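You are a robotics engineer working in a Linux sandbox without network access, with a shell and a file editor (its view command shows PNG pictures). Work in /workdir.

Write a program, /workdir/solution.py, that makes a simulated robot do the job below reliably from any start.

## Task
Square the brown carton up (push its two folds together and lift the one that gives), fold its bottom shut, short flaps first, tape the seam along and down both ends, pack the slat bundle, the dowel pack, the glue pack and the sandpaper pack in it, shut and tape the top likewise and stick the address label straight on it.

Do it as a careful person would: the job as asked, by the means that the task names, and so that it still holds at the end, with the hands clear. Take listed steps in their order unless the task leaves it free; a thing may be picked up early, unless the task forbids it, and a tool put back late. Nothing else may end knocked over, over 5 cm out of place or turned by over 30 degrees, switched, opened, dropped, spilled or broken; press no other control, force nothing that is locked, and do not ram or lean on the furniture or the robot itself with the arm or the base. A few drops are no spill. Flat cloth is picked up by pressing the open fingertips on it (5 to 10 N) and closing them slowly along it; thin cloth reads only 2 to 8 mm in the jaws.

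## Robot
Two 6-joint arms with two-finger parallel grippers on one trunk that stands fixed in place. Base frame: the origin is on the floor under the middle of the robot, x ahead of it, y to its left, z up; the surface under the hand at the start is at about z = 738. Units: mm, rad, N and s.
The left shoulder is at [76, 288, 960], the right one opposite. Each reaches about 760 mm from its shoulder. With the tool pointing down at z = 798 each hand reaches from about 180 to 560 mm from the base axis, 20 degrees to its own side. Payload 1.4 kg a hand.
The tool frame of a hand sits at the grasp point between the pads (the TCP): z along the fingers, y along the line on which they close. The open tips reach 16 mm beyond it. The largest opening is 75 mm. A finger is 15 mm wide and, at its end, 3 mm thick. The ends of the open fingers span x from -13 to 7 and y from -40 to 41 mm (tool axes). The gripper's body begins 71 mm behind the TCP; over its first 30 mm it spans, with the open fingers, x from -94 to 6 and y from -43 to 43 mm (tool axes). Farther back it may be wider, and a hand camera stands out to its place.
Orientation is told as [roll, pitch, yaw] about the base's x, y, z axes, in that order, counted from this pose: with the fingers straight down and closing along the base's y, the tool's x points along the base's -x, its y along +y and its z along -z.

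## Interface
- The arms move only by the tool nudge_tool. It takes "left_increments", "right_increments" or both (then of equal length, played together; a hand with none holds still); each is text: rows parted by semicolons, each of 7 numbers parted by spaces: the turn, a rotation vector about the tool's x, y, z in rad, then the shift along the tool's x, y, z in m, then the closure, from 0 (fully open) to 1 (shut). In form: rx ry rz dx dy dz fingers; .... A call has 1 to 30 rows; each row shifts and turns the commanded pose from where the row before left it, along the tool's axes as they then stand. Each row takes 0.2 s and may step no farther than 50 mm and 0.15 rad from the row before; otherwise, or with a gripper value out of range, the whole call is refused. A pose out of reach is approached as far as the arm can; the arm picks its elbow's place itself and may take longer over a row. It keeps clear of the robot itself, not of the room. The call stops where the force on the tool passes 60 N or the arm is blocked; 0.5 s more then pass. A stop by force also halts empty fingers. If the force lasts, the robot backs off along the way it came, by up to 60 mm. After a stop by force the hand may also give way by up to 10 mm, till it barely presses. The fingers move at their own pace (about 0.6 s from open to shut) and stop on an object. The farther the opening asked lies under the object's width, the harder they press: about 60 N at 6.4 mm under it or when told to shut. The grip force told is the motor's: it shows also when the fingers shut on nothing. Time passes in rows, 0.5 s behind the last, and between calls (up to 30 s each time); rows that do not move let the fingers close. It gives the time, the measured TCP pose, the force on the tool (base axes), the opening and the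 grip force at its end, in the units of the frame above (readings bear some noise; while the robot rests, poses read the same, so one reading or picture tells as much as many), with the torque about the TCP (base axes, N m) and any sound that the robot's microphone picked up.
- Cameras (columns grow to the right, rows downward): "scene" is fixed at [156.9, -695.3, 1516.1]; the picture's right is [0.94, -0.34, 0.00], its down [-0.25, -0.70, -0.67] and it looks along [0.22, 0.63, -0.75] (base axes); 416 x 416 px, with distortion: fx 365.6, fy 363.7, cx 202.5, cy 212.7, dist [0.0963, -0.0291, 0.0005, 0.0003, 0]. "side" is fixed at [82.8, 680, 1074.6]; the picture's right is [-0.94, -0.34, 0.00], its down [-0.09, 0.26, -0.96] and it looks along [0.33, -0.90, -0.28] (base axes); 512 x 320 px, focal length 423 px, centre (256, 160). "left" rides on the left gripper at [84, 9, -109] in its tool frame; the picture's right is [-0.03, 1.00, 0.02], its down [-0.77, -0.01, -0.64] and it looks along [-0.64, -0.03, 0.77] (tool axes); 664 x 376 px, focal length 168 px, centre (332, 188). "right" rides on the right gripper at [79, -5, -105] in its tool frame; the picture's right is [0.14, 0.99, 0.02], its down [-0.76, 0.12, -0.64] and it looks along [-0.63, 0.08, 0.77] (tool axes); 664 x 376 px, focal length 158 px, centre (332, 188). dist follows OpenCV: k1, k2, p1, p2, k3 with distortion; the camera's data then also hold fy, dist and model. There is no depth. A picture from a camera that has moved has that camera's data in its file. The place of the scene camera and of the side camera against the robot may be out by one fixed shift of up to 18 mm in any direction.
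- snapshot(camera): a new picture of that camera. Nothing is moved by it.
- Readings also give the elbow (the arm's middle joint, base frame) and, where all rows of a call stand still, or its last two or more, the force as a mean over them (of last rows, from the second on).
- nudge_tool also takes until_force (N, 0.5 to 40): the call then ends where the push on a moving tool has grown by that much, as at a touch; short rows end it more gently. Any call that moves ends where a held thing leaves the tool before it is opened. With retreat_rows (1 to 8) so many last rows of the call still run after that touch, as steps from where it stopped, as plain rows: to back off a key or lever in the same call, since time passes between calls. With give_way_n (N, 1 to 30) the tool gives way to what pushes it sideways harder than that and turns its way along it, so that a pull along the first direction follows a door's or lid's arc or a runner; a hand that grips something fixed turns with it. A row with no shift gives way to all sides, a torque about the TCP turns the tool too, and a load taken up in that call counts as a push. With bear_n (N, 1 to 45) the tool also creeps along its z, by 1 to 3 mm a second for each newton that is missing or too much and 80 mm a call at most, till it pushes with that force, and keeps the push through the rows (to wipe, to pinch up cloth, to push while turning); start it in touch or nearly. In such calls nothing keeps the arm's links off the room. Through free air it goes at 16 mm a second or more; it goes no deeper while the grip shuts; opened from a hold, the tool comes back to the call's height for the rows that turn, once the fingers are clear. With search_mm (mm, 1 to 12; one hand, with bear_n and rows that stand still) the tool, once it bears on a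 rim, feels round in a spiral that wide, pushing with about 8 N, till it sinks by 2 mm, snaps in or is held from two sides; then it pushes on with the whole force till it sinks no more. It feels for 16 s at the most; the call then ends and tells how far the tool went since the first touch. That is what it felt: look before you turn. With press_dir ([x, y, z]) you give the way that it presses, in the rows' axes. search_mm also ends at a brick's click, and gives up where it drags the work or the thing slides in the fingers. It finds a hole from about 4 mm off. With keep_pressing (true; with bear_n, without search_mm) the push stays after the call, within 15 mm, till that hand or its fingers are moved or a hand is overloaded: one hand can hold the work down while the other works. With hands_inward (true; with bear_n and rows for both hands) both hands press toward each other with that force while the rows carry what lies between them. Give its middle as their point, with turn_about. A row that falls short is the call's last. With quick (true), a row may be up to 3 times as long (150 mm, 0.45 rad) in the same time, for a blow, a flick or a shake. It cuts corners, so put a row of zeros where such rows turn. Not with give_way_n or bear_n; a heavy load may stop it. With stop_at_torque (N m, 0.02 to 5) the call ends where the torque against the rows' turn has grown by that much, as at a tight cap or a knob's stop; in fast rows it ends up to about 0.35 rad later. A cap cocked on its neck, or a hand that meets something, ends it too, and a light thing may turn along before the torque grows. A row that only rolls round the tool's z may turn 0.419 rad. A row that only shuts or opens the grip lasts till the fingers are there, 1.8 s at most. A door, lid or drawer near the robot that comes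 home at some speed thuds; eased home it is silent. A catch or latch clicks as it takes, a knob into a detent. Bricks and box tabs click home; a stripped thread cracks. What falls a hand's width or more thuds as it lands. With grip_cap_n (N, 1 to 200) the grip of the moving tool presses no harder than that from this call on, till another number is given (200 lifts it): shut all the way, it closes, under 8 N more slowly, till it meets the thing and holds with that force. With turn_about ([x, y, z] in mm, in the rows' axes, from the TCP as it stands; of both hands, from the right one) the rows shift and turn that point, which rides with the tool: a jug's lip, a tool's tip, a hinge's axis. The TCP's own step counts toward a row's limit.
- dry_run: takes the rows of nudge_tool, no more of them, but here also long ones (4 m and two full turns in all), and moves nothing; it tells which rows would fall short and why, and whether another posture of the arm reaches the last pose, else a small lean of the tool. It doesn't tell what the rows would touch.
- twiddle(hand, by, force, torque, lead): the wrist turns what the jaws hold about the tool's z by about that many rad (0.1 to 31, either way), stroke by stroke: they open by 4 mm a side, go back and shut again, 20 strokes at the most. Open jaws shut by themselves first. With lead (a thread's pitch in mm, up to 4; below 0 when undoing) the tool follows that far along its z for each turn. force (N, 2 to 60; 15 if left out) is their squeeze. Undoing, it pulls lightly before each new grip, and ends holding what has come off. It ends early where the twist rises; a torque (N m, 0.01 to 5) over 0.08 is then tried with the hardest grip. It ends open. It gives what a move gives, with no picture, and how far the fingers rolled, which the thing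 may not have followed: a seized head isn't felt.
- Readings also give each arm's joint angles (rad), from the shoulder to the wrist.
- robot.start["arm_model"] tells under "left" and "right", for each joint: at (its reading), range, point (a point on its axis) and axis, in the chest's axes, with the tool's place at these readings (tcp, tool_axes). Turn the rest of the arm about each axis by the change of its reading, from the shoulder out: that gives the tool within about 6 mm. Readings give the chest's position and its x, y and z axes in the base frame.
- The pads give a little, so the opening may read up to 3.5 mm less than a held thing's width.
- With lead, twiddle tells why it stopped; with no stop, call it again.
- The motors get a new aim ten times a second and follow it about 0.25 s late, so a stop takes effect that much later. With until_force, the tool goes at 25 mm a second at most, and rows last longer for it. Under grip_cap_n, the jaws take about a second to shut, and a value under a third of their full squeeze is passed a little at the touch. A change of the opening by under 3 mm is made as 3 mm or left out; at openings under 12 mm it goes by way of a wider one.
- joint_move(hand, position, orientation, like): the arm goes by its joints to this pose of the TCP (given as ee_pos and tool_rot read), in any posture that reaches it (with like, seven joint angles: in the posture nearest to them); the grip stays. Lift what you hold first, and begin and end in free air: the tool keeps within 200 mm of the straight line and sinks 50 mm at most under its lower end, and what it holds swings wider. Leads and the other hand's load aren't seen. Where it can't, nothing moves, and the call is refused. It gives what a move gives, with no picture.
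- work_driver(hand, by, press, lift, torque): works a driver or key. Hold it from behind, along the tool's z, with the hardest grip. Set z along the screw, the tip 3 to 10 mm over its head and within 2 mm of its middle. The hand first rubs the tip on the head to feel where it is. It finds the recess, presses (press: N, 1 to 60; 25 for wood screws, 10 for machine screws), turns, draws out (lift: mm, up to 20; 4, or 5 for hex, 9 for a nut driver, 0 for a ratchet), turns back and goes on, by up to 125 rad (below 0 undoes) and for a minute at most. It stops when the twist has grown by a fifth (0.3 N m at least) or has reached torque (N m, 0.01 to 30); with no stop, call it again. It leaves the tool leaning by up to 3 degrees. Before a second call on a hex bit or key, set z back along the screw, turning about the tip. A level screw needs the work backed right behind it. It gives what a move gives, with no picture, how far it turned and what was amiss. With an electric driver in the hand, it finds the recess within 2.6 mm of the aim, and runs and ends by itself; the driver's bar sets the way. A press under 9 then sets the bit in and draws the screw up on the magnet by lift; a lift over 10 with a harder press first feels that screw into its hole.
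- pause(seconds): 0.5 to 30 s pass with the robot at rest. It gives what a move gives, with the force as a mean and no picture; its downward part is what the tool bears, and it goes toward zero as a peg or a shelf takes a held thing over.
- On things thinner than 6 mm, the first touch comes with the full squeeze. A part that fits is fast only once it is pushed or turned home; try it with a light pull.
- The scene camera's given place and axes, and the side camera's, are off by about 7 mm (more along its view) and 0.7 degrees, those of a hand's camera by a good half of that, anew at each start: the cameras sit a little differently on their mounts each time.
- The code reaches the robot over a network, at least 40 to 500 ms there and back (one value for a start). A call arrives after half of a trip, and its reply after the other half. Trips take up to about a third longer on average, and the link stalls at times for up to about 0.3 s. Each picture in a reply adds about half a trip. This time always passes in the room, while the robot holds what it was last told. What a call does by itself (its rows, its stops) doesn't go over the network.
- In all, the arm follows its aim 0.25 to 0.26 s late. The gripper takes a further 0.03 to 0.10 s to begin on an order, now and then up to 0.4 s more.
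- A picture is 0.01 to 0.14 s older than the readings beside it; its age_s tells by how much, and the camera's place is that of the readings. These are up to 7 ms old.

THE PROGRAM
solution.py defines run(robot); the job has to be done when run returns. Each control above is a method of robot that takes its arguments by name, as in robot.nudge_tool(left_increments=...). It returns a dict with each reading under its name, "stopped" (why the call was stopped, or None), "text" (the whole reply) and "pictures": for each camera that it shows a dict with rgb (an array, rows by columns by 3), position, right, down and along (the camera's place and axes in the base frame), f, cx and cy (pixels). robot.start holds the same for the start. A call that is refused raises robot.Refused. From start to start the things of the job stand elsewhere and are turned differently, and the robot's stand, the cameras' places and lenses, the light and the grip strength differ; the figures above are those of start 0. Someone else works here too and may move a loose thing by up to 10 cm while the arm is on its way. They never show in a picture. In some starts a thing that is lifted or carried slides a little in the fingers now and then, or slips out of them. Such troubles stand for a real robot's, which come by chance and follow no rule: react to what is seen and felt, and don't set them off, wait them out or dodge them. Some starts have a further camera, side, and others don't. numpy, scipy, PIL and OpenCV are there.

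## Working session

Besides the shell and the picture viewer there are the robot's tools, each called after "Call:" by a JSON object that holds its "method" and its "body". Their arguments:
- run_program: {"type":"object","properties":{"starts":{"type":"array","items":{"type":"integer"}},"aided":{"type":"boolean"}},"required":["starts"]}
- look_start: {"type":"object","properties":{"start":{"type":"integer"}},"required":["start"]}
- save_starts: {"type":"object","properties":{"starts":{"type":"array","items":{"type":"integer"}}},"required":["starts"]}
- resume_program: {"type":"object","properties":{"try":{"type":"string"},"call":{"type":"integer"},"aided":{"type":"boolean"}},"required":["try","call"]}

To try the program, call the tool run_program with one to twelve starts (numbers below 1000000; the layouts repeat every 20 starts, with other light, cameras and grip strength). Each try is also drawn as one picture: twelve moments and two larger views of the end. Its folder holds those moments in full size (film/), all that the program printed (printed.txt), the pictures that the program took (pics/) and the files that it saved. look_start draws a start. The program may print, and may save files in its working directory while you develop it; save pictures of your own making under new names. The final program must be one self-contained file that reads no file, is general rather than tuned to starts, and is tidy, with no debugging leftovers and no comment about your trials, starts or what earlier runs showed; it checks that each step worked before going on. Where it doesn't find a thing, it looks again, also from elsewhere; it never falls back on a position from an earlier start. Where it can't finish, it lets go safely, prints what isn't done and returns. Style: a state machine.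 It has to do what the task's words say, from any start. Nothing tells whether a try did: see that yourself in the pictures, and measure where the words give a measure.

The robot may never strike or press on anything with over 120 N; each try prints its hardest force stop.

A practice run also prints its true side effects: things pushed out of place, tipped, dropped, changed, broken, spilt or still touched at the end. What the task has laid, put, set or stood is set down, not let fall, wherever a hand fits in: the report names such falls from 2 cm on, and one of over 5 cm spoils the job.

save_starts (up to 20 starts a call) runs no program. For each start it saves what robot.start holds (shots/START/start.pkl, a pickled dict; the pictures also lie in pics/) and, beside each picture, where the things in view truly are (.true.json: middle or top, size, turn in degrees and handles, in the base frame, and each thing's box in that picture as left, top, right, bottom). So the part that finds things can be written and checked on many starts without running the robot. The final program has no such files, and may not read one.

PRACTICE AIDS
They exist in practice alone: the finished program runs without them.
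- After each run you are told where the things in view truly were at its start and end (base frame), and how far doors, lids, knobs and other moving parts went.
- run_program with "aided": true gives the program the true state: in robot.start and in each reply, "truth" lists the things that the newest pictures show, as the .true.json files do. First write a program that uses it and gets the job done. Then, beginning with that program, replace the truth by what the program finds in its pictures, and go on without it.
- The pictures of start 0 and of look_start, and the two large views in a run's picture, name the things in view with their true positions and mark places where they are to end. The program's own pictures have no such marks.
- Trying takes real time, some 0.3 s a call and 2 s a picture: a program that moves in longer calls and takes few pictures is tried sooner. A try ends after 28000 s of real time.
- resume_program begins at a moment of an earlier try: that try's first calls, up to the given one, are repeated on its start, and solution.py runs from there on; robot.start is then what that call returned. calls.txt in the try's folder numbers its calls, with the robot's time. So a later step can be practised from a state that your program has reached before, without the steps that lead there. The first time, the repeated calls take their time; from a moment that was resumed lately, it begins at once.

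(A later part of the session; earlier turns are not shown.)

View /workdir/pics/tape108.png

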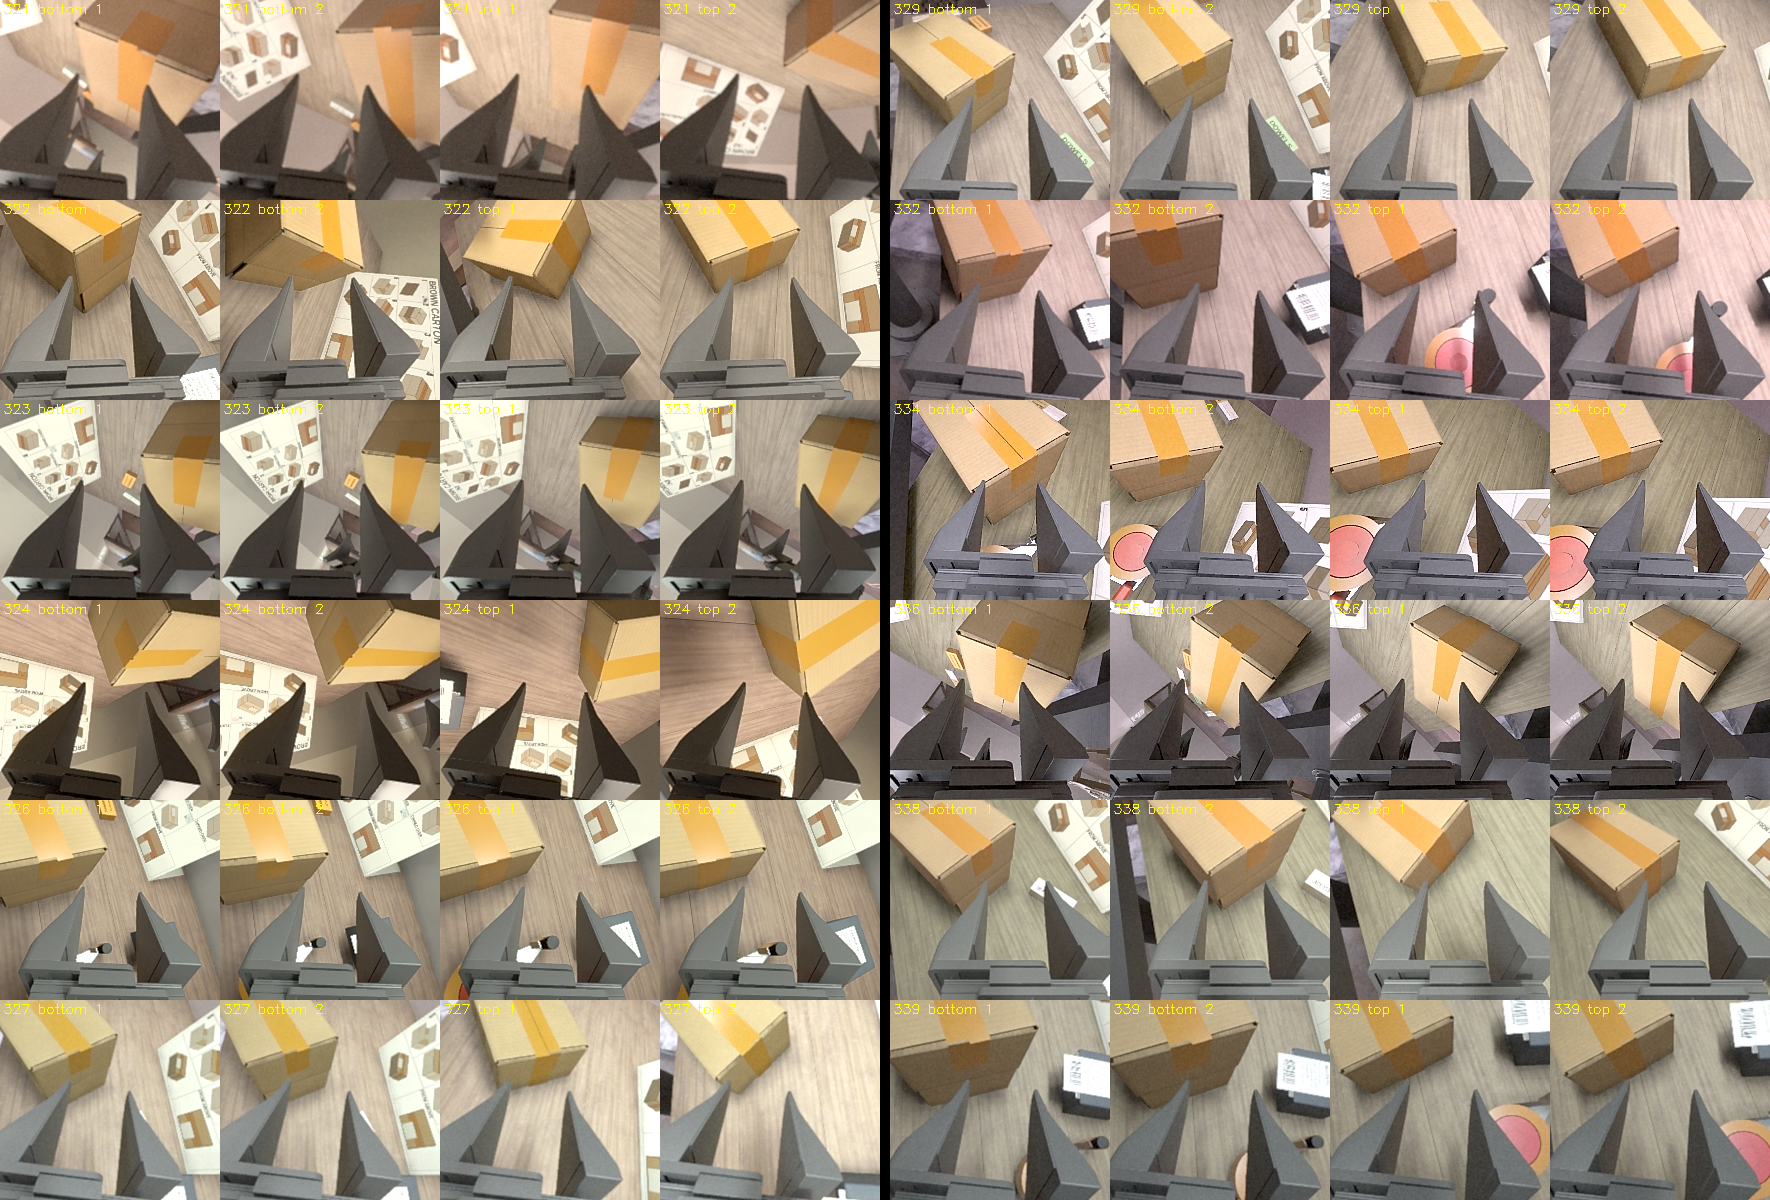

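View /workdir/pics/end108.png

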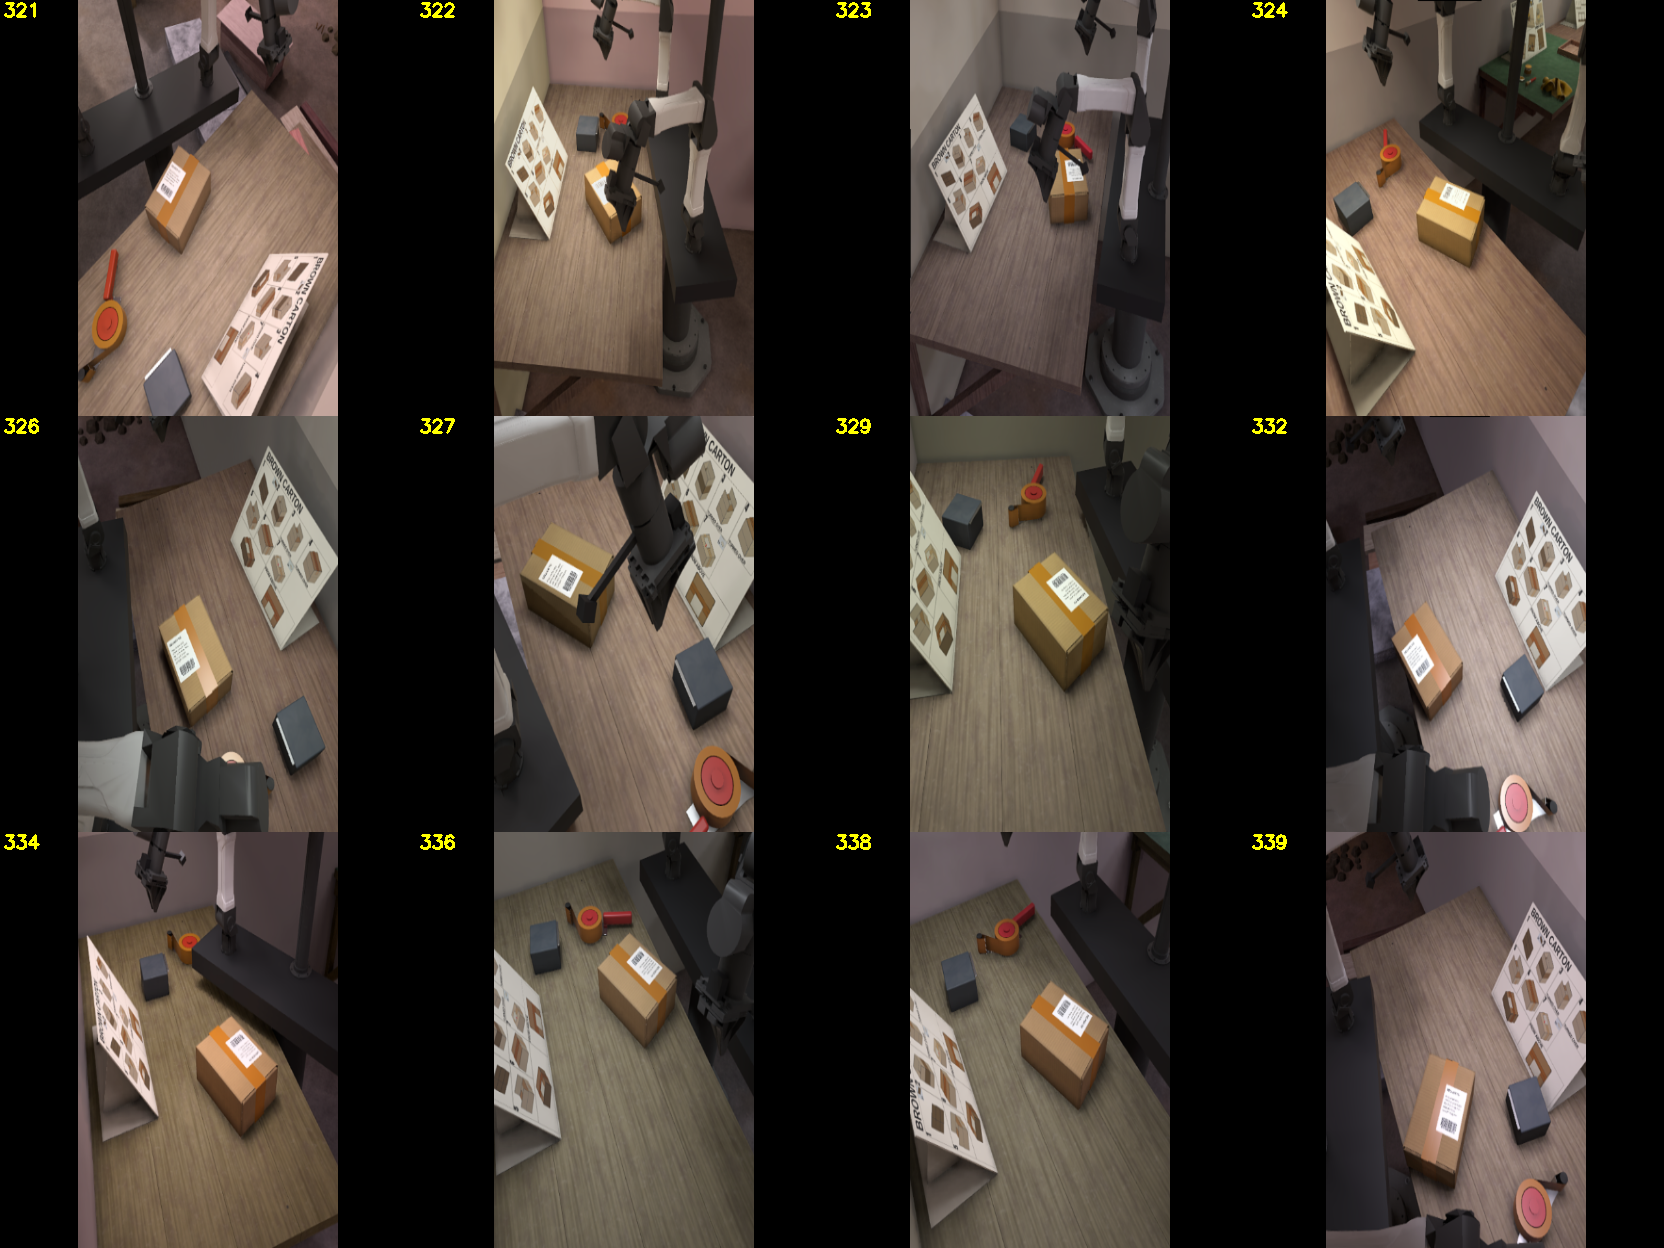

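```bash
cd /workdir && cmp solution.py dev/clean_107.py && echo same && python3 -m py_compile solution.py && wc -l solution.py && grep -nE "open\(|pickle|truth|imwrite|np\.load|np\.save|\.save\(" solution.py | head; grep -nE "^(import|from) " solution.py; ls -t | head -20
```

```text
same
2675 solution.py
1532:    def in_the_open(self, thing, pose):
1554:            way = [thing.pose, self.in_the_open(thing, thing.pose)]
2234:            ends = [self.in_the_open(gun, pose) for pose in (gun.pose, *goals)]
16:import contextlib
17:import copy
18:import itertools
19:import math
20:import re
21:from collections import Counter
22:from typing import NamedTuple
24:import cv2
25:import numpy as np
26:from scipy.spatial.distance import cdist
27:from scipy.spatial.transform import Rotation
__pycache__
dev
pics
runs
solution.py
shots
cache
start0
```

```bash
cd /workdir && find . -name printed.txt -printf '%T@ %p\n' | sort -n | tail -12 | while read t p; do echo "== $p"; ls $(dirname $p) | tr '\n' ' '; echo; tail -25 $p | cut -c1-200; done
```

```text
== ./runs/108_start327/printed.txt
calls.txt film film.png pics printed.txt solution.py 
== ./runs/108_start329/printed.txt
calls.txt film film.png pics printed.txt solution.py 
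== ./runs/108_start322/printed.txt
calls.txt film film.png pics printed.txt solution.py 
== ./runs/108_start338/printed.txt
calls.txt film film.png pics printed.txt solution.py 
clear space: the glue pack has moved
== ./runs/108_start326/printed.txt
calls.txt film film.png pics printed.txt solution.py 
clear space: the slat bundle has moved
== ./runs/108_start323/printed.txt
calls.txt film film.png pics printed.txt solution.py 
clear space: the glue pack has moved
== ./runs/108_start339/printed.txt
calls.txt film film.png pics printed.txt solution.py 
clear space: the dowel pack has moved
== ./runs/108_start336/printed.txt
calls.txt film film.png pics printed.txt solution.py 
clear space: the move ended early: stopped in row 5 (left hand): the held thing left the tool; the commanded pose is now the measured one
clear space: the move ended early: stopped in row 5 (left hand): the held thing left the tool; the commanded pose is now the measured one
recover: the slat bundle has slipped out
== ./runs/108_start324/printed.txt
calls.txt film film.png pics printed.txt solution.py 
tape: the move ended early: stopped in row 4 (right hand): the held thing left the tool; the commanded pose is now the measured one
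recover: the tape gun isn't found
== ./runs/108_start332/printed.txt
calls.txt film film.png pics printed.txt solution.py 
clear space: the move ended early: stopped in row 1 (left hand): the held thing left the tool; the commanded pose is now the measured one
tape: the move ended early: stopped in row 23 (right hand): the held thing left the tool; the commanded pose is now the measured one
== ./runs/108_start321/printed.txt
calls.txt film film.png pics printed.txt solution.py 
pack: the move ended early: stopped in row 5 (left hand): the held thing left the tool; the commanded pose is now the measured one
tape: the move ended early: stopped in row 25 (right hand): the held thing left the tool; the commanded pose is now the measured one
tape: the move ended early: stopped in row 27 (right hand): the held thing left the tool; the commanded pose is now the measured one
== ./runs/108_start334/printed.txt
calls.txt film film.png pics printed.txt solution.py 
clear space: the move ended early: stopped in row 5 (right hand): the held thing left the tool; the commanded pose is now the measured one
recover: the glue pack has slipped out
return gun: the move ended early: stopped in row 5 (right hand): the held thing left the tool; the commanded pose is now the measured one
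```

```bash
cd /workdir && for d in runs/108_start*; do cmp -s $d/solution.py solution.py && echo "$d same $(tail -1 $d/calls.txt | cut -c1-80)"; done
```

```text
runs/108_start321 same 1141 2228.8 s nudge_tool
runs/108_start322 same 975 1930.5 s nudge_tool
runs/108_start323 same 1066 2271.1 s nudge_tool
runs/108_start324 same 1095 2070.8 s nudge_tool
runs/108_start326 same 1018 2070.6 s nudge_tool
runs/108_start327 same 974 1936.1 s nudge_tool
runs/108_start329 same 966 1862.0 s nudge_tool
runs/108_start332 same 1041 2356.9 s nudge_tool
runs/108_start334 same 1136 2467.8 s nudge_tool
runs/108_start336 same 1059 2067.9 s nudge_tool
runs/108_start338 same 992 2108.6 s nudge_tool
runs/108_start339 same 1037 1971.8 s nudge_tool
```

View /workdir/runs/108_start324/film.png

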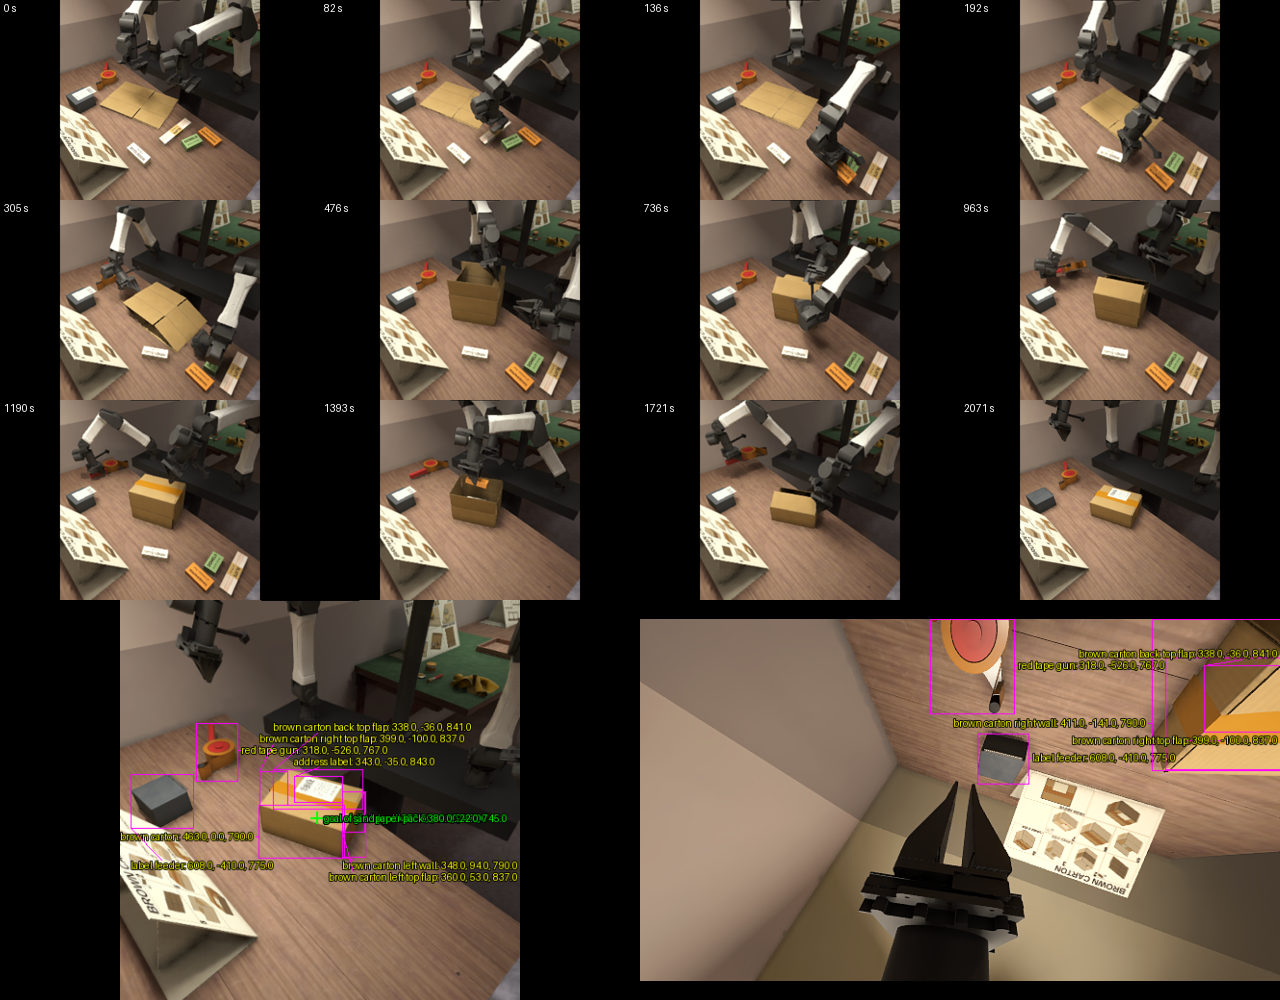

